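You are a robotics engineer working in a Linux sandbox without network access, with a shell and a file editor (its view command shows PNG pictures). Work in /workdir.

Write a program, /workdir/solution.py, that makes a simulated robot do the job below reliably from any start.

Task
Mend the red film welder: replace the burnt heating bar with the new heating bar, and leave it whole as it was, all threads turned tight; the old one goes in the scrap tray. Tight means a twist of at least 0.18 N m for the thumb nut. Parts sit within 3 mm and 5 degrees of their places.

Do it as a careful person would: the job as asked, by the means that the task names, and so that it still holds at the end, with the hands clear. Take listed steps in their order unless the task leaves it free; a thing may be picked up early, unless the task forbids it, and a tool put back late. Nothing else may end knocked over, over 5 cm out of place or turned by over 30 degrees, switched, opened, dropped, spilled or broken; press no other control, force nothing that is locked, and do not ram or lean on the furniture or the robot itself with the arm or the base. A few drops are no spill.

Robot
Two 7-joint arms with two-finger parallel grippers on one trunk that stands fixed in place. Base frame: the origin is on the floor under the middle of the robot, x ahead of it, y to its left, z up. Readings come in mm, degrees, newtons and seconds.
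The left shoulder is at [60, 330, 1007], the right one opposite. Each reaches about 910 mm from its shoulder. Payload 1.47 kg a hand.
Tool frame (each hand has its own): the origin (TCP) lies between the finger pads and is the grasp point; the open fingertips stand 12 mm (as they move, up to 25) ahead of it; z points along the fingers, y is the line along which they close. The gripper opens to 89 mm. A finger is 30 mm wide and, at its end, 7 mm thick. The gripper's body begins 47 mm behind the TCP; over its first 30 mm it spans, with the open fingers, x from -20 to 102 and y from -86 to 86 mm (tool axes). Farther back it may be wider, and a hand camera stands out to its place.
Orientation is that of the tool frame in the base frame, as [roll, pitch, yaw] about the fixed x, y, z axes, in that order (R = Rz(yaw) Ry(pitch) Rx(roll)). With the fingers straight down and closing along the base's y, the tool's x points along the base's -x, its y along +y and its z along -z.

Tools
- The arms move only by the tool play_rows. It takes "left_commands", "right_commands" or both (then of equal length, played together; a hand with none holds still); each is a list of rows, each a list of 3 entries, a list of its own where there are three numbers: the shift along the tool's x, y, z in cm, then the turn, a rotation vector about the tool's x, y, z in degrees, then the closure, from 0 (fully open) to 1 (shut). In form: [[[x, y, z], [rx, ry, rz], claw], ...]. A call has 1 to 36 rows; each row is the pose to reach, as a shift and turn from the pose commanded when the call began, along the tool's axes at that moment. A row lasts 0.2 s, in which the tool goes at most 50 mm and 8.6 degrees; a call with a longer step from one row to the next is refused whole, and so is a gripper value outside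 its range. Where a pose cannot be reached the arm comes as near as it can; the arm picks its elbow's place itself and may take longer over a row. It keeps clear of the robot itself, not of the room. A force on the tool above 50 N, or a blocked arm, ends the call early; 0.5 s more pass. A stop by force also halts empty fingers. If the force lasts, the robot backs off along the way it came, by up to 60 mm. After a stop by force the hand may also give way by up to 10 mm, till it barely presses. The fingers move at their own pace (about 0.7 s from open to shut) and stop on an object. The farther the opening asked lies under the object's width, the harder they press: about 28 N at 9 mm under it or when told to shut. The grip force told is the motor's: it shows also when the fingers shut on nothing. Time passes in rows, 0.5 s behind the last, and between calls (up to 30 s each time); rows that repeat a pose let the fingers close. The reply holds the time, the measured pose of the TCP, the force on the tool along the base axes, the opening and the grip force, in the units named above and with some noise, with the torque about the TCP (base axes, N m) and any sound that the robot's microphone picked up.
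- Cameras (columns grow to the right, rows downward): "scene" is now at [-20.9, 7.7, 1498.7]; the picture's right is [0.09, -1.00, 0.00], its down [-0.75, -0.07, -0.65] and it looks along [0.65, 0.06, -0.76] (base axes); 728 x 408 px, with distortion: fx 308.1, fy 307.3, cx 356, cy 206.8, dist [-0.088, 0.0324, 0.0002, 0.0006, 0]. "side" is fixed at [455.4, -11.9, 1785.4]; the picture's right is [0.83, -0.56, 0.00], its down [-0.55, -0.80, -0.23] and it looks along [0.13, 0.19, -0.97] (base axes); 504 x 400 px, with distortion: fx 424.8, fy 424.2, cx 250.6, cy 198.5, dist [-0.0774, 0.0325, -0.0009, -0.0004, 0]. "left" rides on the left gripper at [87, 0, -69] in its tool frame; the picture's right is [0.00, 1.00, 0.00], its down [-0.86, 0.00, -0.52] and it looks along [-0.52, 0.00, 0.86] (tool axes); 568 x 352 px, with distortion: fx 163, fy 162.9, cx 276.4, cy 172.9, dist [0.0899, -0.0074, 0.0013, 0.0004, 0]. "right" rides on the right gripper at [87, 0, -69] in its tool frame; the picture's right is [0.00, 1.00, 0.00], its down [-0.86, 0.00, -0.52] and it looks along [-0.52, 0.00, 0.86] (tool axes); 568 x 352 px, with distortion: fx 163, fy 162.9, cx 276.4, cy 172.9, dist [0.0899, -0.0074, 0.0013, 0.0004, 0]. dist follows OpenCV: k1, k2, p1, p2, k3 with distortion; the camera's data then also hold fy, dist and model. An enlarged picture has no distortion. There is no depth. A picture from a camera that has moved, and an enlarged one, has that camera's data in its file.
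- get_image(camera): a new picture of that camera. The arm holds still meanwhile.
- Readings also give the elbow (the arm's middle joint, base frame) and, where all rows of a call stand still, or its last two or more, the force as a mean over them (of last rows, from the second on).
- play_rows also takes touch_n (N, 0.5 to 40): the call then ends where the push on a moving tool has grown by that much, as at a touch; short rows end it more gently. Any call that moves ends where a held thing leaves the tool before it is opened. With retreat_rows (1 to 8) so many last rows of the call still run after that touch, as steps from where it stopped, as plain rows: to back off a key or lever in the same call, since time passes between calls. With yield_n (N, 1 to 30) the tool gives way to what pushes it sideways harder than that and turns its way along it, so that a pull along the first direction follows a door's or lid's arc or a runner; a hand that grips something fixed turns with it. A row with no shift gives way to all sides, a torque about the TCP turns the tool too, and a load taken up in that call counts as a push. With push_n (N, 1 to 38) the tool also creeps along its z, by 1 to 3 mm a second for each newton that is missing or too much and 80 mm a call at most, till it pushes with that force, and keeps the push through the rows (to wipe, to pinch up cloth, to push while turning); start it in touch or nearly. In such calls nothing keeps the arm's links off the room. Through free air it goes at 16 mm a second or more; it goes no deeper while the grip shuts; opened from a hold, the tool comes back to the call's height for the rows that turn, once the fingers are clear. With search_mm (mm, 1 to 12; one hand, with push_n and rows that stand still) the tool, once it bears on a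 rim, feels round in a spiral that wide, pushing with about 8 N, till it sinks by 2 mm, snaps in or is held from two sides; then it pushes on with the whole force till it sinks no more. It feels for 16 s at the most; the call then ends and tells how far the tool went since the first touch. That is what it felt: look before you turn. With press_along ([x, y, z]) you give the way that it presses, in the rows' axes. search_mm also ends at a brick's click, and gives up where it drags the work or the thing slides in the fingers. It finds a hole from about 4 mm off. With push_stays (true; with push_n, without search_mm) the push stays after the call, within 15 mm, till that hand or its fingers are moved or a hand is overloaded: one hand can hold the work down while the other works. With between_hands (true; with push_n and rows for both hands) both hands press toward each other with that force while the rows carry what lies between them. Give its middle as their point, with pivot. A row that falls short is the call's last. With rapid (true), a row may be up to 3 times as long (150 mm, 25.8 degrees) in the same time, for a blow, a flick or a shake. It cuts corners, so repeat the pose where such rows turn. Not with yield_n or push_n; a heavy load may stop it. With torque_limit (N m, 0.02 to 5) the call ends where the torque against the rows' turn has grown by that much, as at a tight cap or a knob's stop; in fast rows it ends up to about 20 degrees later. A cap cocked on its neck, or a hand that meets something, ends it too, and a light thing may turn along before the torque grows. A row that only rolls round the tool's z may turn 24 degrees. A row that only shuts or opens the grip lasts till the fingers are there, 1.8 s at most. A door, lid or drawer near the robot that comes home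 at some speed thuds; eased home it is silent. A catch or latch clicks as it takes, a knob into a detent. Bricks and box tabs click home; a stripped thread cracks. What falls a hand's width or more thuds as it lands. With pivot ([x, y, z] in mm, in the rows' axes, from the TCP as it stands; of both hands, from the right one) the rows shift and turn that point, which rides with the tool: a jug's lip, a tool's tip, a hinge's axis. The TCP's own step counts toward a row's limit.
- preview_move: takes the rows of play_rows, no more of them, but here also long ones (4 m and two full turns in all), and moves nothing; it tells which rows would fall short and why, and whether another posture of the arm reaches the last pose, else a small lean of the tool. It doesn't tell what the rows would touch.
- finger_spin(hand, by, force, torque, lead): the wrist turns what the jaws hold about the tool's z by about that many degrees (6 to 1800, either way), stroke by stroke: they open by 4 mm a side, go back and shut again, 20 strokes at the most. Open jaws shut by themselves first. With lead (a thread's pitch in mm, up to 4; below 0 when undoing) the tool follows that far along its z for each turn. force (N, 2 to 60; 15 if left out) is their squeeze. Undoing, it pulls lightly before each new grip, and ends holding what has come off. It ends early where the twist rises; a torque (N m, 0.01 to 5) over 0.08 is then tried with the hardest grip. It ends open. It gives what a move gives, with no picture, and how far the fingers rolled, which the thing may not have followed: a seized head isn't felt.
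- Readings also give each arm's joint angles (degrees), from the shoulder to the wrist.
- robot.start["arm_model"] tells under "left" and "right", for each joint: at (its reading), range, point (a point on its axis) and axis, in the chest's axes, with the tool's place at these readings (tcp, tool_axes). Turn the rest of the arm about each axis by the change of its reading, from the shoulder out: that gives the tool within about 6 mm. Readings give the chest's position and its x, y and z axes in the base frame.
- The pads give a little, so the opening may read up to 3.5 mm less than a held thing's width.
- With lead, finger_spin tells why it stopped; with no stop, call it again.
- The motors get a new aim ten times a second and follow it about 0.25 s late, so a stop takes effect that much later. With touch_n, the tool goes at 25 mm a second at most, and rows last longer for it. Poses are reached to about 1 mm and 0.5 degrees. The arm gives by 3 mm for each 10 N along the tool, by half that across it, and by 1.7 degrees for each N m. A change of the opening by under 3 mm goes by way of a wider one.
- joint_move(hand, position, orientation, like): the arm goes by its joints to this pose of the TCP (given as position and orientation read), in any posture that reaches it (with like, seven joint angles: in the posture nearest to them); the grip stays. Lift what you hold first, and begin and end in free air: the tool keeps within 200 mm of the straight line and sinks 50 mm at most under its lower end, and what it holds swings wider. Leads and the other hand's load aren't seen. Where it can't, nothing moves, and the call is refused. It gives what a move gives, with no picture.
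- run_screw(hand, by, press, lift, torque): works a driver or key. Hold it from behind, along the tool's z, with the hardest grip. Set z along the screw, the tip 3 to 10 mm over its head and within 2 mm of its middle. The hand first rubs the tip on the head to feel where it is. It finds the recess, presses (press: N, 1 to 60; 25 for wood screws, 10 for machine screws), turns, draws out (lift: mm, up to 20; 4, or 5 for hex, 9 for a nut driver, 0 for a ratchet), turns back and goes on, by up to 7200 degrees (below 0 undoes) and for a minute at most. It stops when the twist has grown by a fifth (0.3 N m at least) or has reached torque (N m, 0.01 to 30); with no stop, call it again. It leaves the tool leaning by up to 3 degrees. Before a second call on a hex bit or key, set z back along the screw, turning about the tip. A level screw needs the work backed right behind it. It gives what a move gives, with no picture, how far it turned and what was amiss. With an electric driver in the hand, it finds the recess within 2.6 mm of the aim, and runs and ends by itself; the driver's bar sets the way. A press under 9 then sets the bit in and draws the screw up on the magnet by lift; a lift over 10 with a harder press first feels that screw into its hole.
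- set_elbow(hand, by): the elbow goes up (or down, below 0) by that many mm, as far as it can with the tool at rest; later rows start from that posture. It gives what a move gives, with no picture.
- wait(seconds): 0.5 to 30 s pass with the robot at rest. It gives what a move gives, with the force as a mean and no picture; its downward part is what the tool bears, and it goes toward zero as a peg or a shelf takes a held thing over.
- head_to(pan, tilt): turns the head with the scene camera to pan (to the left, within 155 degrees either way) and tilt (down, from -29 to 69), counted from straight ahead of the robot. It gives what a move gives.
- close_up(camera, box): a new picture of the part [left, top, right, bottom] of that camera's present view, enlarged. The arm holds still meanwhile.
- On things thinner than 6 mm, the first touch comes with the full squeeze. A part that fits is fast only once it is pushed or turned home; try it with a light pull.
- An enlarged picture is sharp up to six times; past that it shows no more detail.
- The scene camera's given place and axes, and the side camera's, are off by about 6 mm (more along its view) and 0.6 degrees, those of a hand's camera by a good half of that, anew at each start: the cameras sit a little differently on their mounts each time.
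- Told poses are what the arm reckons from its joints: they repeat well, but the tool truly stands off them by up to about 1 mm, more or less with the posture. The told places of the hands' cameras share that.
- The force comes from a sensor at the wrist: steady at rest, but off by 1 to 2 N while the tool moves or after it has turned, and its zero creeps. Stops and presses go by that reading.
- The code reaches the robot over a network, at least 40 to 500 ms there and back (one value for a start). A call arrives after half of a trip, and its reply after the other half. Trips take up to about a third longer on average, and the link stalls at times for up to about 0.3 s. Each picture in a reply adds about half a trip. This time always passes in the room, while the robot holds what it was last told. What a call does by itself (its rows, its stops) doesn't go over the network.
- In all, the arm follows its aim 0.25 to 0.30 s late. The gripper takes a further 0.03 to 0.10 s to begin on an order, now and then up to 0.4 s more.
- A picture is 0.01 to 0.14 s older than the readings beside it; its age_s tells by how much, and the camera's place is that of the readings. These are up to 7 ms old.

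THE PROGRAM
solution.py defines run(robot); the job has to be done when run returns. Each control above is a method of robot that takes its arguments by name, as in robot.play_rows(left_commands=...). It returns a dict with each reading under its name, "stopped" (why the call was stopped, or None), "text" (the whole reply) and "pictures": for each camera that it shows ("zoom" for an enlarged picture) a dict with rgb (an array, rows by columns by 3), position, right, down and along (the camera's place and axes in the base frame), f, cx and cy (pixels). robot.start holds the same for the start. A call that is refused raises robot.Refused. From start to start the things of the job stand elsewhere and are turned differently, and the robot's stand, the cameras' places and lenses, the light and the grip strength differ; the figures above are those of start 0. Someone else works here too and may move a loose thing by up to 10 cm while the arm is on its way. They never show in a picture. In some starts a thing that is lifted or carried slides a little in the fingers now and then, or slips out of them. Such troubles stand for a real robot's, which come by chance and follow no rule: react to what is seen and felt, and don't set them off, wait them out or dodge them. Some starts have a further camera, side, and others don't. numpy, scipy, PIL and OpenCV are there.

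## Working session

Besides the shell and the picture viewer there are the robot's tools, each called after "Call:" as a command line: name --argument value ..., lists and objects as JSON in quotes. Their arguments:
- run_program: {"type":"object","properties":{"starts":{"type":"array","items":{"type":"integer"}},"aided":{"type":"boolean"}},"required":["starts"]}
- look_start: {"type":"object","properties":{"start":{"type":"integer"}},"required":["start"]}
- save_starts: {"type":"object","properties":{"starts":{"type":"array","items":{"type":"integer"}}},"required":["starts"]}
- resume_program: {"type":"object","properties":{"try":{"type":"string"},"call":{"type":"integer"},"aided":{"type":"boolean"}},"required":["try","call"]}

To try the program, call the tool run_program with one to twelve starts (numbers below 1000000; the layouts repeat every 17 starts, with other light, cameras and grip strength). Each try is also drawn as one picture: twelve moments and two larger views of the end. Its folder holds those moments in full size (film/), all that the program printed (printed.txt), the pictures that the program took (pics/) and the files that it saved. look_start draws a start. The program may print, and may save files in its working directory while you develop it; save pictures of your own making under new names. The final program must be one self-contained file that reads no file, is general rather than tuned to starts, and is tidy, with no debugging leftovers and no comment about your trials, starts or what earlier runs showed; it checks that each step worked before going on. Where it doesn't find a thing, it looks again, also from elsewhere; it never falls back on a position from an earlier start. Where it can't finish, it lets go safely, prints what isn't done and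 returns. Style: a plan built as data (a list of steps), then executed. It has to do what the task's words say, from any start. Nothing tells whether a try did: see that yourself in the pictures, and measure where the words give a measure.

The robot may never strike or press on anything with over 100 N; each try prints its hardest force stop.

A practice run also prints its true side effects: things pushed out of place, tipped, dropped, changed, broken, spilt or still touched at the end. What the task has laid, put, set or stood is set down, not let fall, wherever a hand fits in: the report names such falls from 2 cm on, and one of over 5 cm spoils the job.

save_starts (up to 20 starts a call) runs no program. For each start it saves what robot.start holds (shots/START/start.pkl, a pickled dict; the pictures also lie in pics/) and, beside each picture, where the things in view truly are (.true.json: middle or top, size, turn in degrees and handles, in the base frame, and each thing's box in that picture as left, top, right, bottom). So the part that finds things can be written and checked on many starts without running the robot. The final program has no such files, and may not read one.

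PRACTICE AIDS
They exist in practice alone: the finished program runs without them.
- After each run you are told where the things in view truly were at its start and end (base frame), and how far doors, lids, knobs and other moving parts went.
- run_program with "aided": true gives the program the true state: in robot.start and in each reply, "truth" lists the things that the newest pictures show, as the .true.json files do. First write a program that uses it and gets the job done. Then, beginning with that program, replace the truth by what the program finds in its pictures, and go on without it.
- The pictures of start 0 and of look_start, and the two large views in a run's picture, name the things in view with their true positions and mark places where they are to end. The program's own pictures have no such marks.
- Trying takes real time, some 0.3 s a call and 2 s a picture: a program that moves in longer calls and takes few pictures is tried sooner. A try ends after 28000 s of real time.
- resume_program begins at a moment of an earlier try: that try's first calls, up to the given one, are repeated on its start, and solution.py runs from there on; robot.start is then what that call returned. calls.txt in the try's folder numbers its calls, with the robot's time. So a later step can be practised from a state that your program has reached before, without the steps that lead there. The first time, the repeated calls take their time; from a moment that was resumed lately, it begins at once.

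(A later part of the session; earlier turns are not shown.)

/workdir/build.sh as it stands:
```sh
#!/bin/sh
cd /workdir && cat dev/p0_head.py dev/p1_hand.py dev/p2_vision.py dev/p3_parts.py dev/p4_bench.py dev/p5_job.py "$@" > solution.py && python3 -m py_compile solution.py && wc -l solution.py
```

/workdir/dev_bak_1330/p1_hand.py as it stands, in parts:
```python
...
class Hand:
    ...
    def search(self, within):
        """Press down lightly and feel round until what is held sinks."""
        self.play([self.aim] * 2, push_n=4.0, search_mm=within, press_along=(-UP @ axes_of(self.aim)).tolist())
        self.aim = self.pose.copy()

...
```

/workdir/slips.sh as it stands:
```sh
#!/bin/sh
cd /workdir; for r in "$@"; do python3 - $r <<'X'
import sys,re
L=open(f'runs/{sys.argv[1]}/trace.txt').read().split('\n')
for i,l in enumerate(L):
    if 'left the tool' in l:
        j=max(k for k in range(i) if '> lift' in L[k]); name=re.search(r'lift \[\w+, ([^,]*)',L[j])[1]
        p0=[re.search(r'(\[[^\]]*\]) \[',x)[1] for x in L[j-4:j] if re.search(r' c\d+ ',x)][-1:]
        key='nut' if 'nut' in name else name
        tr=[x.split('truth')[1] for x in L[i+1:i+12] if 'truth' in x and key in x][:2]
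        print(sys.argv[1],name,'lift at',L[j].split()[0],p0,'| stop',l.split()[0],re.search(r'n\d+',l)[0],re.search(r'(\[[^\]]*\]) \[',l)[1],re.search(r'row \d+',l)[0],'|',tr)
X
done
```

```bash
cd /workdir; sed -n 200,400p dev/p4_bench.py; for r in runs/035*; do echo $r $(grep -c . $r/trace.txt) $(grep "place_for  ->" $r/trace.txt | sed 's/.*Fit(\[ *\([-0-9.]*\) *\([-0-9.]*\).*/(\1,\2)/' | head -3 | tr '\n' ' '); done
```

```text
            layers.append((grid, along + wrap(self.rails.yaw + 90 - along, 180)))
        boxes = self.boxes(part) + [TRAY.on(self.tray)]
        kept = [other.box.on(fit) for other, fit in self.kept.items() if part in self.parts[:3] and other is not part]
        options = []
        for grid, yaw in layers:
            balls = part.balls(level((0, 0), yaw, part.size[2]))
            spots = grid[:, None] + balls[:, :3]
            near = [self.inside_board(spots) + 5] + [box.distance(spots) for box in boxes if box.top > grid[0, 2] + 1]
            room = (np.min(near, axis=0) - balls[:, 3]).min(axis=1)
            far = np.max([np.linalg.norm((grid - hand.shoulder)[:, :2], axis=1) for hand in hands], axis=0)
            cost = (0.08 * np.linalg.norm((grid - self.welder.position)[:, :2], axis=1) + 2 * np.maximum(0, 40 - room)
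                    + 20 * np.maximum(0, 12 - room) + 0.7 * np.maximum(0, far - 670) + 0.2 * abs(yaw - along))
            cost += 0.8 * np.maximum(0, 110 - UNDER_ARM.on(self.welder).distance(grid))
            if grid[0, 2] > BOARD_TOP:
                cost += np.maximum(0, np.abs(self.rails.local(grid)[:, :2]) - [50, 20]) @ [1.5, 2.0]
            for box in kept:
                cost += 6 * np.maximum(0, 35 - (box.distance(spots) - balls[:, 3]).min(axis=1))
            options += [(cost[k], grid[k], yaw) for k in np.flatnonzero((room > 5) & (far < 820))]
        options.sort(key=lambda option: option[0])
        return [(level(place, yaw + turn, place[2] + part.size[2]), cost + 0.3 * turn)
                for cost, place, yaw in options[:count] for turn in ((0,) if part.is_nut else (0, 180))]

    def parking_options(self, part, hands):
        return [option for hand in hands for option in self.free_options(part, [hand], 250 if part.is_nut else 80)]

    def plan_carry(self, part, grasps, targets, limit=np.inf):
        """The cheapest way, below a limit, to take a part with one of the grasps to one of the targets."""
        best, least = Carry(limit), min((cost for _, cost in targets), default=np.inf)
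        for grasp in grasps:
            if grasp.cost + least >= best.cost:
                break
            cost, _, target = self.choose(grasp.hand, part, grasp.hold, targets)
            if grasp.cost + cost < best.cost:
                best = Carry(grasp.cost + cost, grasp.hand, grasp.hold, target)
        return best

    def plan_fetch(self, part, hands, targets):
        """The first carry of a part toward a target.

        Where that is easier, the part is first set down between the hands and then taken anew.
        """
        grasps = self.grasps(part, hands, part.fit)
        best = self.plan_carry(part, grasps, targets)
        if not grasps or best.cost < RELAY_COST + 30:
            return best
        spots = self.free_options(part, hands, 30)
        spots += [spot for hand in hands for spot in self.free_options(part, [hand], 3)]
        for spot, cost in sorted(spots, key=lambda option: option[1])[:RELAY_SPOTS]:
            first = self.plan_carry(part, grasps, [(spot, cost + RELAY_COST)], best.cost)
            if first.hand:
                second = self.plan_carry(part, self.grasps(part, hands, spot), targets, best.cost - first.cost)
                if second.hand:
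                    best = Carry(first.cost + second.cost, first.hand, first.hold, spot, relay=True)
        return best

    def keep_room(self, hands):
        """Keep places for the long parts that are still to be moved, so that others are not laid there."""
        self.kept = {}
        for bar, targets in ((self.new_bar, self.seat_options), (self.old_bar, self.tray_options)):
            carry = self.plan_fetch(bar, hands, targets(bar))
            if carry.relay:
                self.kept[bar] = carry.target
        cover = self.cover
        carry = self.plan_carry(cover, self.grasps(cover, hands, cover.fit), self.parking_options(cover, hands))
        if carry.hand:
            self.kept[cover] = carry.target

    def plan_strokes(self, nut, hands):
        """The best way to turn a nut on its stud."""
        plans = []
        for hand, lean in itertools.product(hands, (0, 8, 14, 20, 26, 32, 38)):
            place = self.welder.place(nut.seat)
            headings = hand.azimuth(place) + np.arange(-135, 136, 5)
            fits = [level(place, heading - 15, place[2]) for heading in headings]
            poses, strains = self.strain(hand, nut, [nut.hold(15, 0, lean)], fits, NUT_GAP)
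            runs, count = ndimage.label(np.isfinite(strains) & (hand.spare_reach(raised(poses, 6)) > 12))
            for run in (headings[runs == k + 1] for k in range(count)):
                if np.ptp(run) >= 90:
                    cost = 7000 / (np.ptp(run) - 30) + 40 * (lean > 0) + 2 * lean + 45 * (not hand.calibrated)
                    plans.append(Strokes(cost, hand, lean, run[0], run[-1]))
        if not plans:
            raise Trouble(f'no hand can turn the {nut.name}')
        return min(plans, key=lambda plan: plan.cost)

    def outcome(self, part, shift):
        """Where a shift leaves a part and the loose ones that it pushes along; None if a fixed thing bars it."""
        loose = [other for other in self.parts if other.lies == 'bench']
        fixed = self.solids(*loose) + [stud.on(self.welder) for stud in STUDS]

        def overlap(mover, by, box):
            """The share of its way that a part would spend in a box."""
            balls = mover.balls(mover.fit)
            gaps = (box.distance(balls[:, :3] + np.linspace(0, 1, 12)[:, None, None] * by) - balls[:, 3]).min(axis=1)
            return np.mean(gaps < min(gaps[0], 0) - 2) * (box.top > mover.bottom + 2)

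        def shifted(mover, by):
            fit = Fit(mover.fit.position + by, mover.fit.axes)
            floor = self.floor_under(mover, fit)
            falls = mover.is_on_edge or floor < self.floor_under(mover, mover.fit) - 2
            return level(mover.middle + by, fit.yaw, floor + mover.size[2]) if falls else fit

        shares = {other: 1.0 if other is part else overlap(part, shift, other.box.on(other.fit)) for other in loose}
        shifts = {mover: min(share + 0.15, 1) * shift for mover, share in shares.items() if share}
        if any(overlap(mover, by, box) for mover, by in shifts.items() for box in fixed):
            return None
        return {mover: shifted(mover, by) for mover, by in shifts.items()}

    def hardship(self, part, hands, outcome):
        """How hard it would be to grip a part after a nudge. While there is no grasp, room and reach count."""
        before = {mover: mover.fit for mover in outcome}
        for mover, fit in outcome.items():
            mover.fit = fit
        grasps, balls, middle = self.grasps(part, hands, part.fit), part.balls(part.fit), part.middle
        room = min((box.distance(balls[:, :3]) - balls[:, 3]).min()
                   for box in self.boxes(part) if box.top > part.bottom + 2)
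        far = min(flat_distance(hand.shoulder, middle) for hand in hands)
        for mover, fit in before.items():
            mover.fit = fit
        return min([200 + max(0, 40 - room) + 0.3 * max(0, far - 650)] + [grasp.cost for grasp in grasps])

    def stays_on_board(self, part, fit):
        """Whether a slide keeps a part off the board's edge; one beside the board may go a little farther out."""
        before, after = self.inside_board(part.middle), self.inside_board(fit.position)
        return after > (min(before - 3, 15) if before > 0 else before - 25)

    def slides(self, part, hands):
        """The shifts, with their outcomes, that leave a part supported; first those after which it is easy to grip.

        A part that stands on edge is best tipped over onto its underside.
        """
        tipping = FLAT * part.fit.axes[:, 2] * (1 if part.inverted else -1) * part.is_on_edge
        lengths, rated = (22,) if part.is_on_edge else (22, 45, 75), []
        angles = np.append(part.fit.yaw + np.arange(0, 360, 30), self.welder.yaw + np.array([-6, 6, 174, 186]))
        for angle, length in itertools.product(angles, lengths):
            shift, tips = length * unit(angle), tipping @ unit(angle)
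            outcome = self.outcome(part, shift)
            if (outcome and all(self.stays_on_board(*move) for move in outcome.items())
                    and self.floor_at(part, part.middle + shift) > self.floor_at(part, part.middle) - 20):
                off_board = sum(max(0, 25 - self.inside_board(fit.position)) for fit in outcome.values())
                in_vain = sum(flat_distance(place, part.middle) < 10 and abs(wrap(bearing(by) - angle)) < 50
                              for place, by in self.nudges)
                cost = 5 * off_board + 200 * in_vain + 25 * len(outcome) + 0.2 * length - 300 * abs(tips) - 60 * tips
                rated.append((cost + self.hardship(part, hands, outcome), shift, outcome))
        return [(shift, outcome) for _, shift, outcome in sorted(rated, key=lambda entry: entry[0])]

    def fingertip_pose(self, hand, part, spots, shift):
        """The best pose from which the shut fingertips, at one of some spots (cost, place), can shift; or None."""
        costs, poses = map(np.array, zip(*[
            (cost + abs(x) + abs(lean) + abs(roll), pose_with([x, y, TIP], place, part.fit.yaw + turn, lean, roll))
            for cost, place in spots for turn in range(0, 360, 15) for x, y, lean, roll in FINGERTIPS]))
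        poses = pose_from(poses[:, :3], axes_of(poses), hand.azimuth(poses))
        costs = costs + 0.03 * np.abs(poses[:, 3] - hand.azimuth(poses))
        boxes = [box for box in self.boxes(part, stack=False) if box.top > spots[0][1][2] - 1]
        for change in (0 * shift, shift, shift / 2, UP * HOVER, shift + UP * HOVER):
            left = np.isfinite(costs)
            at = poses[left] + np.append(change, np.zeros(3))
            room = hand.clearance(at, boxes, 0.0, NO_LOAD)
            costs[left] += np.where((room > 1.5) & (hand.spare_reach(at) > 6), np.maximum(0, 12 - room), np.inf)
        return poses[costs.argmin()] if np.isfinite(costs.min()) else None

    def plan_nudge(self, part, hands):
        """The fingertips drag a part by its top. Where there is room, they push one that stands on edge from beside."""
        slope, along = math.radians(part.fit.tilt), part.fit.axes[:, 0]
        height = part.size[1] * math.sin(slope) + part.size[2] * math.cos(slope)
        top = part.middle + UP * (height / 2 - 5 * part.is_on_edge)
        asides, run_ups = (0,) if part.is_nut else (0, -40, 40, -80, 80), (1.2, 0.0) if part.is_on_edge else (0.0,)
        for (shift, outcome), run_up, hand in itertools.product(self.slides(part, hands), run_ups, hands):
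            spots = [(abs(aside), top + aside * along - run_up * shift) for aside in asides]
            pose = self.fingertip_pose(hand, part, spots, shift * (1 + run_up))
            if pose is not None:
                return Nudge(hand, pose, shift * (1 + run_up), outcome)
        raise Trouble(f'the {part.name} is out of reach')

    def plan_handover(self, part, hands):
        """How to take an inverted part and pass it on, the hands level and tip to tip, so that it is turned over."""
        if part.is_nut:
            gives = [part.hold(15, 0, 0, COLLAR_HEIGHT + HALF_GRIP)]
            takes = [part.hold(turn, 0, 0, HALF_GRIP) for turn in (75, 255)]
        else:
            gives = [part.hold(0, -20, 0), part.hold(180, 20, 0)]
            takes = [part.hold(0, 20, 0), part.hold(180, -20, 0)]
        places = [spot.position for spot, _ in self.free_options(part, hands, 400)[::23]]
        boxes, best = self.boxes(part), Handover(np.inf)
        for (giver, taker), give, take in itertools.product(itertools.permutations(hands), gives, takes):
            to_take = np.array([pose_with([0, 0, TIP], FLAT * place + UP * height, heading, lean, -90.0 * taker.side)
                                for place in places for height in (880, 930) for heading in (0, -25, 25)
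                                for lean in ((-45, 45) if part.is_nut else (0,))])
            to_give = giver.poses_for([give], [part.flipped(take.on(frame_of(pose))) for pose in to_take])
            costs = self.choose(giver, part, give, [(part.fit, 0.0)])[0] + np.abs(to_take[:, 1:4]) @ [0.1, 0.3, 0.2]
            for hand, poses, load in ((giver, to_give, part.balls(give)), (taker, to_take, NO_LOAD)):
                for at in (poses, backed(poses, HANDOVER_RUN), upright_behind(poses)):
                    room = np.minimum(hand.clearance(at, boxes, 60.0, load), hand.spare_reach(at))
                    costs = np.where((room > 15) & (np.abs(at[:, 3]) < 60), costs + np.maximum(0, 50 - room), np.inf)
            if costs.min() < best.cost:
                best = Handover(costs.min(), giver, give, to_give[costs.argmin()], taker, take)
        return best

    def viewpoint(self, hand, points, wish, gap, room=12.0):
        """A pose near the wished one from which the hand sees the points: off the lever, any load over the board."""
        shifts, turns = (0, -20, 20, -40, 40, -70, 70, -110, 110, -160, 160), (0, -20, 20, -45, 45)
        changes = np.array(list(itertools.product(shifts, shifts, (0, 25, 60, 110), turns, (0, 15))), float)
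runs/035_start100 766 (698.48,529.75) (540.19,-36.77) (589.37,115.24)
runs/035_start101 742 (683.53,-50.97) (564.28,-151.86) (618.16,-1.45)
runs/035_start102 729 (707.51,70.58) (527.28,31.62) (719.45,410.52)
runs/035_start103 374 (539.73,3.57) (538.,83.56)
runs/035_start104 661 (567.59,144.3) (569.32,224.28) (583.63,-82.45)
runs/035_start105 1594 (548.51,131.65) (549.75,51.66) (635.28,17.98)
runs/035_start106 807 (724.49,-343.51) (725.26,-463.51) (665.05,-367.28)
runs/035_start107 656 (625.57,-53.68) (702.15,464.14) (559.12,58.5)
runs/035_start108 654 (643.14,31.95) (641.98,-48.04) (573.87,82.96)
runs/035_start109 788 (655.72,-101.39) (555.72,-121.38) (595.74,43.62)
runs/035_start98 1192 (694.22,570.17) (556.65,9.57) (611.,159.81)
runs/035_start99 663 (694.72,-134.65) (559.76,-318.46) (719.02,251.17)
```

```bash
cd /workdir; cp solution.py clean_2340.py; cp -r dev dev_bak_2340; ./build.sh dev/p9_debug.py
```

```text
2739 solution.py
```

Call:
run_program --starts '[110,111,112,113,114,115,116,117,118,119,120,122]' --aided false

```text
start 110: the program ran to its end; ended at 912 s after 388 calls; force stops 0; side effects: none; picture: runs/036_start110/film.png
truly, at the start (base frame, mm): red film welder middle [721.0, 182.0, 785.0], turned -94.0 degrees; new heating bar middle [719.0, -177.0, 754.0], turned -88.0 degrees; bar cover middle [718.0, 152.0, 796.0], turned -94.0 degrees; thumb nut middle [726.0, 246.0, 807.0], turned -94.0 degrees; thumb nut middle [711.0, 57.0, 807.0], turned -94.0 degrees; burnt heating bar middle [718.0, 152.0, 788.0], turned -94.0 degrees; scrap tray top [567.0, 363.0, 744.0], turned -88.0 degrees; film welder arm middle [735.0, 369.0, 962.0], turned to 112.0 degrees (shut 0.0, open 112.0); scrap tray middle [567.0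, 363.0, 752.0], turned -88.0 degrees; welder repair board middle [680.0, 107.0, 740.0], turned -88.0 degrees
truly, at the end (base frame, mm): red film welder middle [722.0, 182.0, 785.0], turned -94.0 degrees; new heating bar middle [719.0, 153.0, 788.0], turned -94.0 degrees; bar cover middle [719.0, 151.0, 796.0], turned -94.0 degrees; thumb nut middle [727.0, 247.0, 807.0], turned -79.0 degrees; thumb nut middle [713.0, 57.0, 807.0], turned -4.0 degrees; burnt heating bar middle [565.0, 364.0, 748.0], turned 91.0 degrees; scrap tray top [567.0, 363.0, 744.0], turned -88.0 degrees; scrap tray middle [567.0, 363.0, 752.0], turned -88.0 degrees
truly, parts that move: film welder arm turns from 0 (shut) to 112 (open) degrees: 112 at the start, 112 to 112 on the way, 112 at the end
fit the new heating bar: the new heating bar slipped out of the fingers
The welder is mended.
t=912

start 111: the program ran to its end; ended at 929 s after 405 calls; force stops 0; side effects: none; picture: runs/036_start111/film.png
truly, at the start (base frame, mm): red film welder middle [467.0, -360.0, 785.0], turned -136.0 degrees; new heating bar middle [409.0, -613.0, 754.0], turned -133.0 degrees; bar cover middle [445.0, -381.0, 796.0], turned -136.0 degrees; thumb nut middle [514.0, -315.0, 807.0], turned -136.0 degrees; thumb nut middle [377.0, -446.0, 807.0], turned -136.0 degrees; burnt heating bar middle [445.0, -381.0, 788.0], turned -136.0 degrees; scrap tray top [706.0, -370.0, 744.0], turned 48.0 degrees; film welder arm middle [603.0, -230.0, 962.0], turned to 112.0 degrees (shut 0.0, open 112.0); welder repair board middle [579.0, -383.0, 740.0], turned -133.0 degrees
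truly, at the end (base frame, mm): red film welder middle [467.0, -359.0, 785.0], turned -136.0 degrees; new heating bar middle [446.0, -380.0, 788.0], turned -136.0 degrees; bar cover middle [446.0, -380.0, 796.0], turned -137.0 degrees; thumb nut middle [514.0, -315.0, 807.0], turned -47.0 degrees; thumb nut middle [376.0, -446.0, 807.0], turned -48.0 degrees; burnt heating bar middle [704.0, -369.0, 748.0], turned -132.0 degrees; scrap tray top [706.0, -370.0, 744.0], turned 48.0 degrees; film welder arm middle [603.0, -230.0, 962.0], turned to 112.0 degrees (shut 0.0, open 112.0); welder repair board middle [580.0, -383.0, 740.0], turned -133.0 degrees
truly, parts that move: film welder arm turns from 0 (shut) to 112 (open) degrees: 112 at the start, 112 to 112 on the way, 112 at the end
take off the bar cover: the bar cover slipped out of the fingers
fit the bar cover: the bar cover slipped out of the fingers
The welder is mended.
t=929

start 112: the program ran to its end; ended at 1146 s after 480 calls; force stops 0; side effects: none; picture: runs/036_start112/film.png
truly, at the start (base frame, mm): red film welder middle [723.0, 130.0, 785.0], turned -72.0 degrees; new heating bar middle [691.0, -252.0, 754.0], turned -92.0 degrees; bar cover middle [732.0, 101.0, 796.0], turned -72.0 degrees; thumb nut middle [703.0, 192.0, 807.0], turned -72.0 degrees; thumb nut middle [761.0, 11.0, 807.0], turned -72.0 degrees; burnt heating bar middle [732.0, 101.0, 788.0], turned -72.0 degrees; scrap tray top [573.0, 297.0, 744.0], turned -92.0 degrees; film welder arm middle [666.0, 309.0, 962.0], turned to 112.0 degrees (shut 0.0, open 112.0); scrap tray middle [573.0, 297.0, 752.0], turned -92.0 degrees; welder repair board middle [670.0, 34.0, 740.0], turned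 -92.0 degrees
truly, at the end (base frame, mm): red film welder middle [723.0, 130.0, 785.0], turned -72.0 degrees; new heating bar middle [731.0, 102.0, 788.0], turned -73.0 degrees; bar cover middle [732.0, 102.0, 796.0], turned -72.0 degrees; thumb nut middle [703.0, 192.0, 807.0], turned -12.0 degrees; thumb nut middle [760.0, 11.0, 807.0], turned -72.0 degrees; burnt heating bar middle [571.0, 297.0, 748.0], turned -92.0 degrees; scrap tray top [573.0, 297.0, 744.0], turned -92.0 degrees; film welder arm middle [666.0, 309.0, 962.0], turned to 112.0 degrees (shut 0.0, open 112.0)
truly, parts that move: film welder arm turns from 0 (shut) to 112 (open) degrees: 112 at the start, 112 to 112 on the way, 112 at the end
The welder is mended.
t=1146

start 113: the program ran to its end; ended at 1079 s after 428 calls; force stops 0; side effects: none; picture: runs/036_start113/film.png
truly, at the start (base frame, mm): red film welder middle [735.0, 152.0, 785.0], turned -93.0 degrees; new heating bar middle [731.0, -148.0, 754.0], turned -89.0 degrees; bar cover middle [733.0, 122.0, 796.0], turned -93.0 degrees; thumb nut middle [738.0, 217.0, 807.0], turned -93.0 degrees; thumb nut middle [729.0, 27.0, 807.0], turned -93.0 degrees; burnt heating bar middle [733.0, 122.0, 788.0], turned -93.0 degrees; scrap tray top [620.0, 263.0, 744.0], turned 94.0 degrees; film welder arm middle [745.0, 340.0, 962.0], turned to 112.0 degrees (shut 0.0, open 112.0); scrap tray middle [620.0, 263.0, 752.0], turned 94.0 degrees
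truly, at the end (base frame, mm): red film welder middle [734.0, 152.0, 785.0], turned -93.0 degrees; new heating bar middle [733.0, 122.0, 788.0], turned -93.0 degrees; bar cover middle [732.0, 123.0, 796.0], turned -93.0 degrees; thumb nut middle [738.0, 217.0, 807.0], turned -63.0 degrees; thumb nut middle [727.0, 27.0, 807.0], turned 56.0 degrees; burnt heating bar middle [617.0, 265.0, 748.0], turned -87.0 degrees; scrap tray top [620.0, 263.0, 744.0], turned 94.0 degrees
truly, parts that move: film welder arm turns from 0 (shut) to 112 (open) degrees: 112 at the start, 112 to 112 on the way, 112 at the end
take off the bar cover: the bar cover slipped out of the fingers
The welder is mended.
t=1079

start 114: the program ran to its end; ended at 740 s after 358 calls; force stops 0; side effects: none; picture: runs/036_start114/film.png
truly, at the start (base frame, mm): red film welder middle [681.0, 67.0, 785.0], turned -87.0 degrees; new heating bar middle [701.0, -273.0, 754.0], turned -92.0 degrees; bar cover middle [682.0, 37.0, 796.0], turned -87.0 degrees; thumb nut middle [677.0, 132.0, 807.0], turned -87.0 degrees; thumb nut middle [688.0, -57.0, 807.0], turned -87.0 degrees; burnt heating bar middle [682.0, 37.0, 788.0], turned -87.0 degrees; scrap tray top [582.0, 275.0, 744.0], turned -92.0 degrees; film welder arm middle [670.0, 255.0, 962.0], turned to 112.0 degrees (shut 0.0, open 112.0); scrap tray middle [582.0, 275.0, 752.0], turned -92.0 degrees; welder repair board middle [679.0, 12.0, 740.0], turned -92.0 degrees
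truly, at the end (base frame, mm): red film welder middle [681.0, 67.0, 785.0], turned -87.0 degrees; new heating bar middle [683.0, 38.0, 788.0], turned -87.0 degrees; bar cover middle [682.0, 38.0, 796.0], turned -87.0 degrees; thumb nut middle [677.0, 132.0, 807.0], turned -57.0 degrees; thumb nut middle [688.0, -57.0, 807.0], turned 0.0 degrees; burnt heating bar middle [580.0, 278.0, 748.0], turned -92.0 degrees; scrap tray top [582.0, 275.0, 744.0], turned -92.0 degrees; film welder arm middle [671.0, 255.0, 962.0], turned to 112.0 degrees (shut 0.0, open 112.0)
truly, parts that move: film welder arm turns from 0 (shut) to 112 (open) degrees: 112 at the start, 112 to 112 on the way, 112 at the end
The welder is mended.
t=740

start 115: the program ran to its end; ended at 842 s after 379 calls; force stops 0; side effects: none; picture: runs/036_start115/film.png
truly, at the start (base frame, mm): red film welder middle [736.0, 215.0, 785.0], turned -96.0 degrees; new heating bar middle [723.0, -97.0, 754.0], turned -90.0 degrees; bar cover middle [733.0, 185.0, 796.0], turned -96.0 degrees; thumb nut middle [744.0, 280.0, 807.0], turned -96.0 degrees; thumb nut middle [723.0, 91.0, 807.0], turned -96.0 degrees; burnt heating bar middle [733.0, 185.0, 788.0], turned -96.0 degrees; scrap tray top [587.0, 447.0, 744.0], turned -90.0 degrees; scrap tray middle [587.0, 447.0, 752.0], turned -90.0 degrees; film welder arm middle [757.0, 402.0, 962.0], turned to 112.0 degrees (shut 0.0, open 112.0); welder repair board middle [693.0, 188.0, 740.0], turned -90.0 degrees
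truly, at the end (base frame, mm): red film welder middle [736.0, 215.0, 785.0], turned -96.0 degrees; new heating bar middle [733.0, 184.0, 788.0], turned -96.0 degrees; bar cover middle [732.0, 185.0, 796.0], turned -96.0 degrees; thumb nut middle [743.0, 280.0, 807.0], turned -157.0 degrees; thumb nut middle [722.0, 91.0, 807.0], turned -40.0 degrees; burnt heating bar middle [586.0, 447.0, 748.0], turned 90.0 degrees; scrap tray top [587.0, 447.0, 744.0], turned -90.0 degrees; scrap tray middle [587.0, 447.0, 752.0], turned -90.0 degrees
truly, parts that move: film welder arm turns from 0 (shut) to 112 (open) degrees: 112 at the start, 112 to 112 on the way, 112 at the end
take off the outer thumb nut: the outer thumb nut slipped out of the fingers
The welder is mended.
t=842

start 116: the program ran to its end; ended at 836 s after 400 calls; force stops 0; side effects: none; picture: runs/036_start116/film.png
truly, at the start (base frame, mm): red film welder middle [606.0, -76.0, 785.0], turned -97.0 degrees; new heating bar middle [721.0, -317.0, 754.0], turned -89.0 degrees; bar cover middle [603.0, -105.0, 796.0], turned -97.0 degrees; thumb nut middle [614.0, -11.0, 807.0], turned -97.0 degrees; thumb nut middle [591.0, -200.0, 807.0], turned -97.0 degrees; burnt heating bar middle [603.0, -105.0, 788.0], turned -97.0 degrees; scrap tray top [579.0, 226.0, 744.0], turned -89.0 degrees; film welder arm middle [629.0, 111.0, 962.0], turned to 112.0 degrees (shut 0.0, open 112.0); scrap tray middle [579.0, 226.0, 752.0], turned -89.0 degrees
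truly, at the end (base frame, mm): red film welder middle [606.0, -76.0, 785.0], turned -97.0 degrees; new heating bar middle [602.0, -105.0, 788.0], turned -97.0 degrees; bar cover middle [602.0, -106.0, 796.0], turned -97.0 degrees; thumb nut middle [614.0, -11.0, 807.0], turned -130.0 degrees; thumb nut middle [590.0, -200.0, 807.0], turned -10.0 degrees; burnt heating bar middle [576.0, 227.0, 748.0], turned -90.0 degrees; scrap tray top [579.0, 226.0, 744.0], turned -89.0 degrees
truly, parts that move: film welder arm turns from 0 (shut) to 112 (open) degrees: 112 at the start, 112 to 112 on the way, 112 at the end
The welder is mended.
t=836

start 117: the program ran to its end; ended at 1099 s after 401 calls; force stops 0; side effects: none; picture: runs/036_start117/film.png
truly, at the start (base frame, mm): red film welder middle [710.0, 158.0, 785.0], turned -87.0 degrees; new heating bar middle [710.0, -134.0, 754.0], turned -88.0 degrees; bar cover middle [712.0, 128.0, 796.0], turned -87.0 degrees; thumb nut middle [707.0, 222.0, 807.0], turned -87.0 degrees; thumb nut middle [717.0, 33.0, 807.0], turned -87.0 degrees; burnt heating bar middle [712.0, 128.0, 788.0], turned -87.0 degrees; scrap tray top [554.0, 406.0, 744.0], turned -88.0 degrees; film welder arm middle [701.0, 345.0, 962.0], turned to 112.0 degrees (shut 0.0, open 112.0); welder repair board middle [669.0, 150.0, 740.0], turned -88.0 degrees; scrap tray middle [554.0, 406.0, 752.0], turned -88.0 degrees
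truly, at the end (base frame, mm): red film welder middle [710.0, 158.0, 785.0], turned -87.0 degrees; new heating bar middle [711.0, 127.0, 788.0], turned -88.0 degrees; bar cover middle [711.0, 128.0, 796.0], turned -87.0 degrees; thumb nut middle [707.0, 223.0, 807.0], turned -57.0 degrees; thumb nut middle [716.0, 33.0, 807.0], turned -59.0 degrees; burnt heating bar middle [553.0, 405.0, 748.0], turned 92.0 degrees; scrap tray top [554.0, 406.0, 744.0], turned -88.0 degrees; scrap tray middle [554.0, 406.0, 752.0], turned -88.0 degrees; film welder arm middle [700.0, 345.0, 962.0], turned to 112.0 degrees (shut 0.0, open 112.0)
truly, parts that move: film welder arm turns from 0 (shut) to 112 (open) degrees: 112 at the start, 112 to 112 on the way, 112 at the end
The welder is mended.
t=1098

start 118: the program ran to its end; ended at 1017 s after 477 calls; force stops 0; side effects: none; picture: runs/036_start118/film.png
truly, at the start (base frame, mm): red film welder middle [723.0, 157.0, 785.0], turned -86.0 degrees; new heating bar middle [723.0, -255.0, 754.0], turned -90.0 degrees; bar cover middle [725.0, 127.0, 796.0], turned -86.0 degrees; thumb nut middle [719.0, 221.0, 807.0], turned -86.0 degrees; thumb nut middle [732.0, 32.0, 807.0], turned -86.0 degrees; burnt heating bar middle [725.0, 127.0, 788.0], turned -86.0 degrees; scrap tray top [593.0, 291.0, 744.0], turned -90.0 degrees; film welder arm middle [710.0, 344.0, 962.0], turned to 112.0 degrees (shut 0.0, open 112.0); scrap tray middle [593.0, 291.0, 752.0], turned -90.0 degrees
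truly, at the end (base frame, mm): red film welder middle [723.0, 156.0, 785.0], turned -86.0 degrees; new heating bar middle [725.0, 126.0, 788.0], turned -86.0 degrees; bar cover middle [725.0, 126.0, 796.0], turned -86.0 degrees; thumb nut middle [718.0, 221.0, 807.0], turned -56.0 degrees; thumb nut middle [731.0, 32.0, 807.0], turned -56.0 degrees; burnt heating bar middle [589.0, 292.0, 748.0], turned -91.0 degrees; scrap tray top [593.0, 291.0, 744.0], turned -90.0 degrees; film welder arm middle [710.0, 344.0, 962.0], turned to 112.0 degrees (shut 0.0, open 112.0)
truly, parts that move: film welder arm turns from 0 (shut) to 112 (open) degrees: 112 at the start, 112 to 112 on the way, 112 at the end
take off the bar cover: the bar cover slipped out of the fingers
take off the bar cover: the bar cover slipped out of the fingers
take off the bar cover: the bar cover slipped out of the fingers
The welder is mended.
t=1017

start 119: the program ran to its end; ended at 799 s after 365 calls; force stops 0; side effects: none; picture: runs/036_start119/film.png
truly, at the start (base frame, mm): red film welder middle [615.0, 63.0, 785.0], turned -90.0 degrees; new heating bar middle [691.0, -177.0, 754.0], turned -90.0 degrees; bar cover middle [615.0, 33.0, 796.0], turned -90.0 degrees; thumb nut middle [615.0, 128.0, 807.0], turned -90.0 degrees; thumb nut middle [616.0, -62.0, 807.0], turned -90.0 degrees; burnt heating bar middle [615.0, 33.0, 788.0], turned -90.0 degrees; scrap tray top [556.0, 368.0, 744.0], turned -90.0 degrees; film welder arm middle [615.0, 250.0, 962.0], turned to 112.0 degrees (shut 0.0, open 112.0); scrap tray middle [556.0, 368.0, 752.0], turned -90.0 degrees; welder repair board middle [661.0, 108.0, 740.0], turned -90.0 degrees
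truly, at the end (base frame, mm): red film welder middle [615.0, 63.0, 785.0], turned -90.0 degrees; new heating bar middle [614.0, 33.0, 788.0], turned -90.0 degrees; bar cover middle [615.0, 32.0, 796.0], turned -90.0 degrees; thumb nut middle [615.0, 128.0, 807.0], turned -61.0 degrees; thumb nut middle [615.0, -62.0, 807.0], turned 31.0 degrees; burnt heating bar middle [554.0, 366.0, 748.0], turned 89.0 degrees; scrap tray top [556.0, 368.0, 744.0], turned -90.0 degrees; film welder arm middle [615.0, 251.0, 962.0], turned to 112.0 degrees (shut 0.0, open 112.0); scrap tray middle [556.0, 368.0, 752.0], turned -90.0 degrees
truly, parts that move: film welder arm turns from 0 (shut) to 112 (open) degrees: 112 at the start, 112 to 112 on the way, 112 at the end
The welder is mended.
t=799

start 120: the program ran to its end; ended at 790 s after 371 calls; force stops 0; side effects: none; picture: runs/036_start120/film.png
truly, at the start (base frame, mm): red film welder middle [623.0, -5.0, 785.0], turned -97.0 degrees; new heating bar middle [714.0, -244.0, 754.0], turned -88.0 degrees; bar cover middle [619.0, -35.0, 796.0], turned -97.0 degrees; thumb nut middle [631.0, 59.0, 807.0], turned -97.0 degrees; thumb nut middle [607.0, -129.0, 807.0], turned -97.0 degrees; burnt heating bar middle [619.0, -35.0, 788.0], turned -97.0 degrees; scrap tray top [559.0, 296.0, 744.0], turned -88.0 degrees; film welder arm middle [646.0, 181.0, 962.0], turned to 112.0 degrees (shut 0.0, open 112.0); scrap tray middle [559.0, 296.0, 752.0], turned -88.0 degrees; welder repair board middle [673.0, 40.0, 740.0], turned -88.0 degrees
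truly, at the end (base frame, mm): red film welder middle [623.0, -5.0, 785.0], turned -97.0 degrees; new heating bar middle [620.0, -34.0, 788.0], turned -97.0 degrees; bar cover middle [620.0, -35.0, 796.0], turned -97.0 degrees; thumb nut middle [631.0, 60.0, 807.0], turned -67.0 degrees; thumb nut middle [607.0, -129.0, 807.0], turned -10.0 degrees; burnt heating bar middle [557.0, 299.0, 748.0], turned -89.0 degrees; scrap tray top [559.0, 296.0, 744.0], turned -88.0 degrees; scrap tray middle [559.0, 296.0, 752.0], turned -88.0 degrees
truly, parts that move: film welder arm turns from 0 (shut) to 112 (open) degrees: 112 at the start, 112 to 112 on the way, 112 at the end
The welder is mended.
t=790

start 122: the program ran to its end; ended at 1109 s after 440 calls; force stops 0; side effects: none; picture: runs/036_start122/film.png
truly, at the start (base frame, mm): red film welder middle [721.0, 186.0, 785.0], turned -79.0 degrees; new heating bar middle [722.0, -192.0, 754.0], turned -89.0 degrees; bar cover middle [727.0, 156.0, 796.0], turned -79.0 degrees; thumb nut middle [710.0, 250.0, 807.0], turned -79.0 degrees; thumb nut middle [744.0, 63.0, 807.0], turned -79.0 degrees; burnt heating bar middle [727.0, 156.0, 788.0], turned -79.0 degrees; scrap tray top [574.0, 349.0, 744.0], turned -89.0 degrees; film welder arm middle [687.0, 371.0, 962.0], turned to 112.0 degrees (shut 0.0, open 112.0); welder repair board middle [685.0, 92.0, 740.0], turned -89.0 degrees; scrap tray middle [574.0, 349.0, 752.0], turned -89.0 degrees
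truly, at the end (base frame, mm): red film welder middle [721.0, 186.0, 785.0], turned -80.0 degrees; new heating bar middle [727.0, 157.0, 788.0], turned -80.0 degrees; bar cover middle [727.0, 156.0, 796.0], turned -80.0 degrees; thumb nut middle [710.0, 250.0, 807.0], turned -20.0 degrees; thumb nut middle [744.0, 63.0, 807.0], turned -49.0 degrees; burnt heating bar middle [572.0, 349.0, 748.0], turned 91.0 degrees; scrap tray top [574.0, 349.0, 744.0], turned -89.0 degrees; film welder arm middle [688.0, 371.0, 962.0], turned to 112.0 degrees (shut 0.0, open 112.0); scrap tray middle [574.0, 349.0, 752.0], turned -89.0 degrees
truly, parts that move: film welder arm turns from 0 (shut) to 112 (open) degrees: 112 at the start, 112 to 112 on the way, 112 at the end
The welder is mended.
t=1108
```

```bash
cd /workdir; python3 -m dev.t_tight 036 2>&1 | cut -c1-200 | head -40; grep -c JOINT_MOVE runs/036*/trace.txt | tr '\n' ' '; echo; grep -h "hardest" runs/036*/trace.txt | head -3; ./slips.sh $(ls runs | grep ^036) | cut -c1-170; ./py <<'E'
import re,glob,numpy as np,collections
pat=re.compile(r' c(\d+) ([lr]) n\d+ .*?\[([-\d.]+), ([-\d.]+), ([-\d.]+)\] \[([-\d., ]+)\].* F \[([^\]]*)\].* J \[([-\d, ]+)\]')
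for f in sorted(glob.glob('runs/036*/trace.txt')):
    J=[];F=[]
    for line in open(f):
        m=pat.search(line)
        if m: J.append(eval(m[8])); F.append(np.linalg.norm(eval('['+m[7]+']')))
    J=np.array(J); print(f[5:17],'j1',J[:,0].min(),J[:,0].max(),'|j5|',abs(J[:,4]).max(),'j7',abs(J[:,6]).max(),'F',round(max(F),1))
E
```

```text
036_11 I0 .18/8 .37/5 .42/3 .23/1 .29/-0
036_11 O0 .24/7 .33/5 .19/-0 .34/2
036_11 I0 .06/9 .20/9 .33/8 .45/5 .34/2 .26/0
036_11 O0 .29/8 .40/5 .31/1 .22/1
036_11 I0 .26/7 .35/5 .36/3 .30/1
036_11 O32 .33/6 .41/2 .30/0
036_11 I0 .26/7 .21/5 .30/2 .28/1
036_11 O14 .27/9 .40/5 .28/3 .27/-1
036_11 I0 .29/8 .43/6 .30/2 .27/1
036_11 O0 .31/5 .38/4 .13/2 .28/0
036_11 I0 .30/7 .35/5 .23/1 .34/1
036_11 O0 .25/7 .38/5 .30/1 .31/1
036_11 I0 .21/8 .40/7 .47/5 .29/1 .28/0
036_11 O0 .17/8 .48/5 .28/1 .32/1
036_11 I0 .29/7 .37/5 .36/1 .28/1
036_11 O8 .28/11 .36/5 .32/1 .23/-1
036_11 I0 .22/7 .43/5 .23/1 .33/0
036_11 O20 .18/9 .21/-0 .31/1
036_11 I0 .29/8 .33/6 .34/3 .24/-1
036_11 O0 .27/7 .39/1 .36/3
036_12 I0 .31/8 .27/5 .26/2 .32/1
036_12 O0 .31/10 .43/5 .30/-1 .32/3
036_12 I0 .27/7 .28/6 .12/3 .32/1
036_12 O20 .34/5 .27/2 .25/1
runs/036_start110/trace.txt:1 runs/036_start111/trace.txt:0 runs/036_start112/trace.txt:1 runs/036_start113/trace.txt:1 runs/036_start114/trace.txt:3 runs/036_start115/trace.txt:1 runs/036_start116/trace.txt:3 runs/036_start117/trace.txt:1 runs/036_start118/trace.txt:2 runs/036_start119/trace.txt:2 runs/036_start120/trace.txt:4 runs/036_start122/trace.txt:2 
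036_start111 bar cover lift at 459.0 ['[533.9, -605.2, 766.5]'] | stop 464.8 n10 [495.1, -477.7, 874.8] row 8 | []
036_start113 bar cover lift at 404.1 ['[733.0, 122.7, 821.0]'] | stop 412.0 n13 [606.0, -129.7, 818.8] row 13 | []
036_start115 outer thumb nut lift at 137.4 ['[722.4, 91.0, 835.1]'] | stop 139.6 n8 [721.9, 91.5, 858.2] row 8 | []
036_start118 bar cover lift at 362.1 ['[725.3, 126.8, 818.4]'] | stop 364.7 n8 [725.5, 127.4, 850.3] row 8 | []
036_start118 bar cover lift at 387.7 ['[725.5, 127.4, 818.3]'] | stop 391.1 n1 [725.5, 127.6, 858.7] row 1 | []
036_start110 j1 -27 40 |j5| 33 j7 124 F 6.7
036_start111 j1 -60 11 |j5| 19 j7 131 F 7.4
036_start112 j1 -28 49 |j5| 33 j7 120 F 6.8
036_start113 j1 -17 68 |j5| 57 j7 122 F 5.0
036_start114 j1 -36 48 |j5| 44 j7 125 F 5.9
036_start115 j1 -10 33 |j5| 32 j7 125 F 6.0
036_start116 j1 -35 50 |j5| 32 j7 125 F 5.6
036_start117 j1 -24 43 |j5| 32 j7 124 F 5.3
036_start118 j1 -43 39 |j5| 32 j7 128 F 4.8
036_start119 j1 -10 43 |j5| 35 j7 128 F 5.8
036_start120 j1 -25 62 |j5| 40 j7 134 F 5.1
036_start122 j1 -11 37 |j5| 31 j7 125 F 5.2
```

View /workdir/runs/036_start111/film.png

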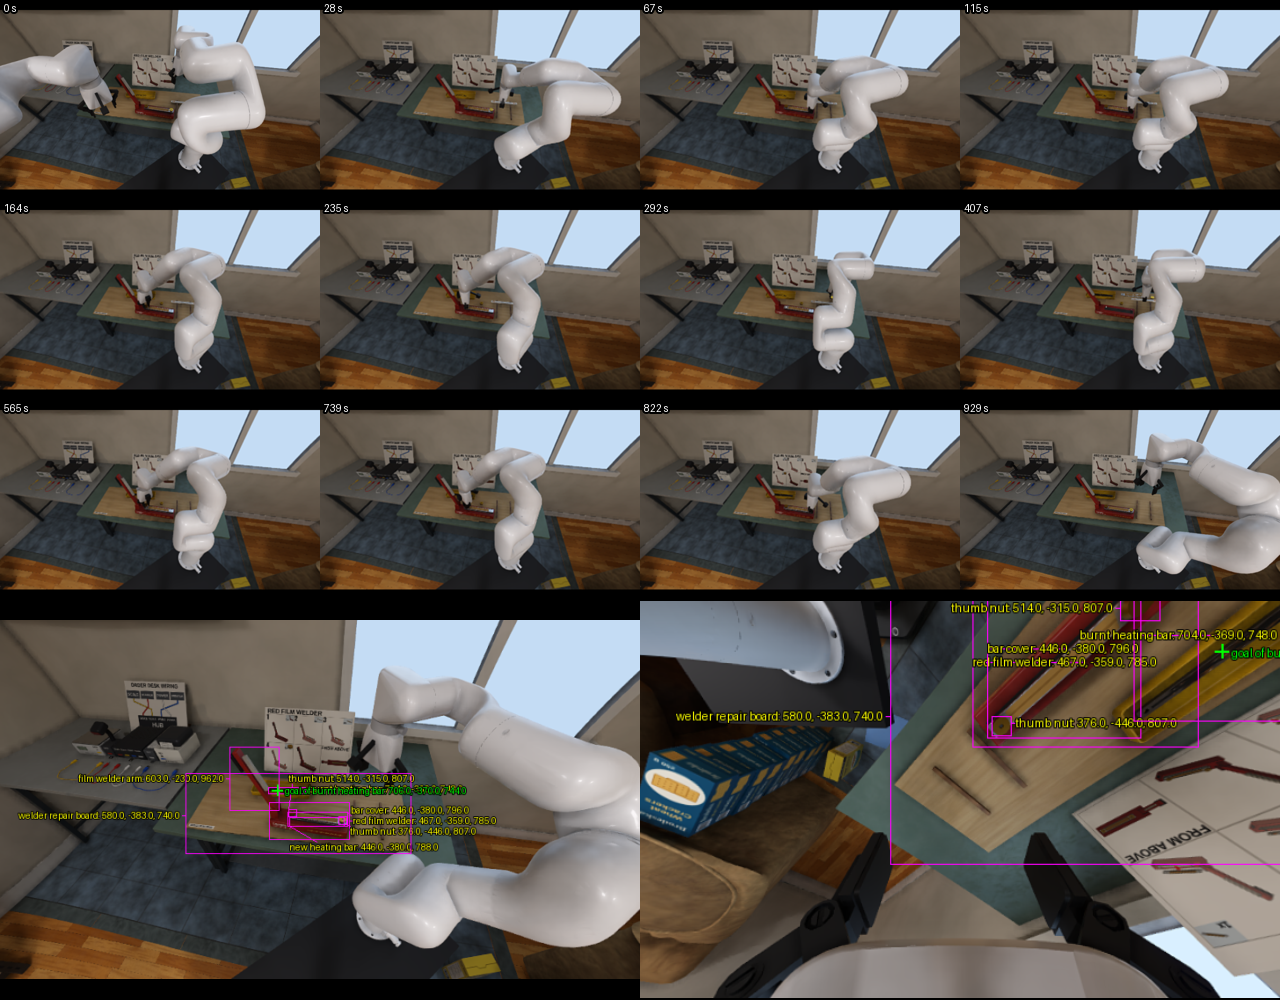

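```bash
cd /workdir; ./build.sh; cmp solution.py clean_2340.py && echo same
```

```text
2561 solution.py
same
```

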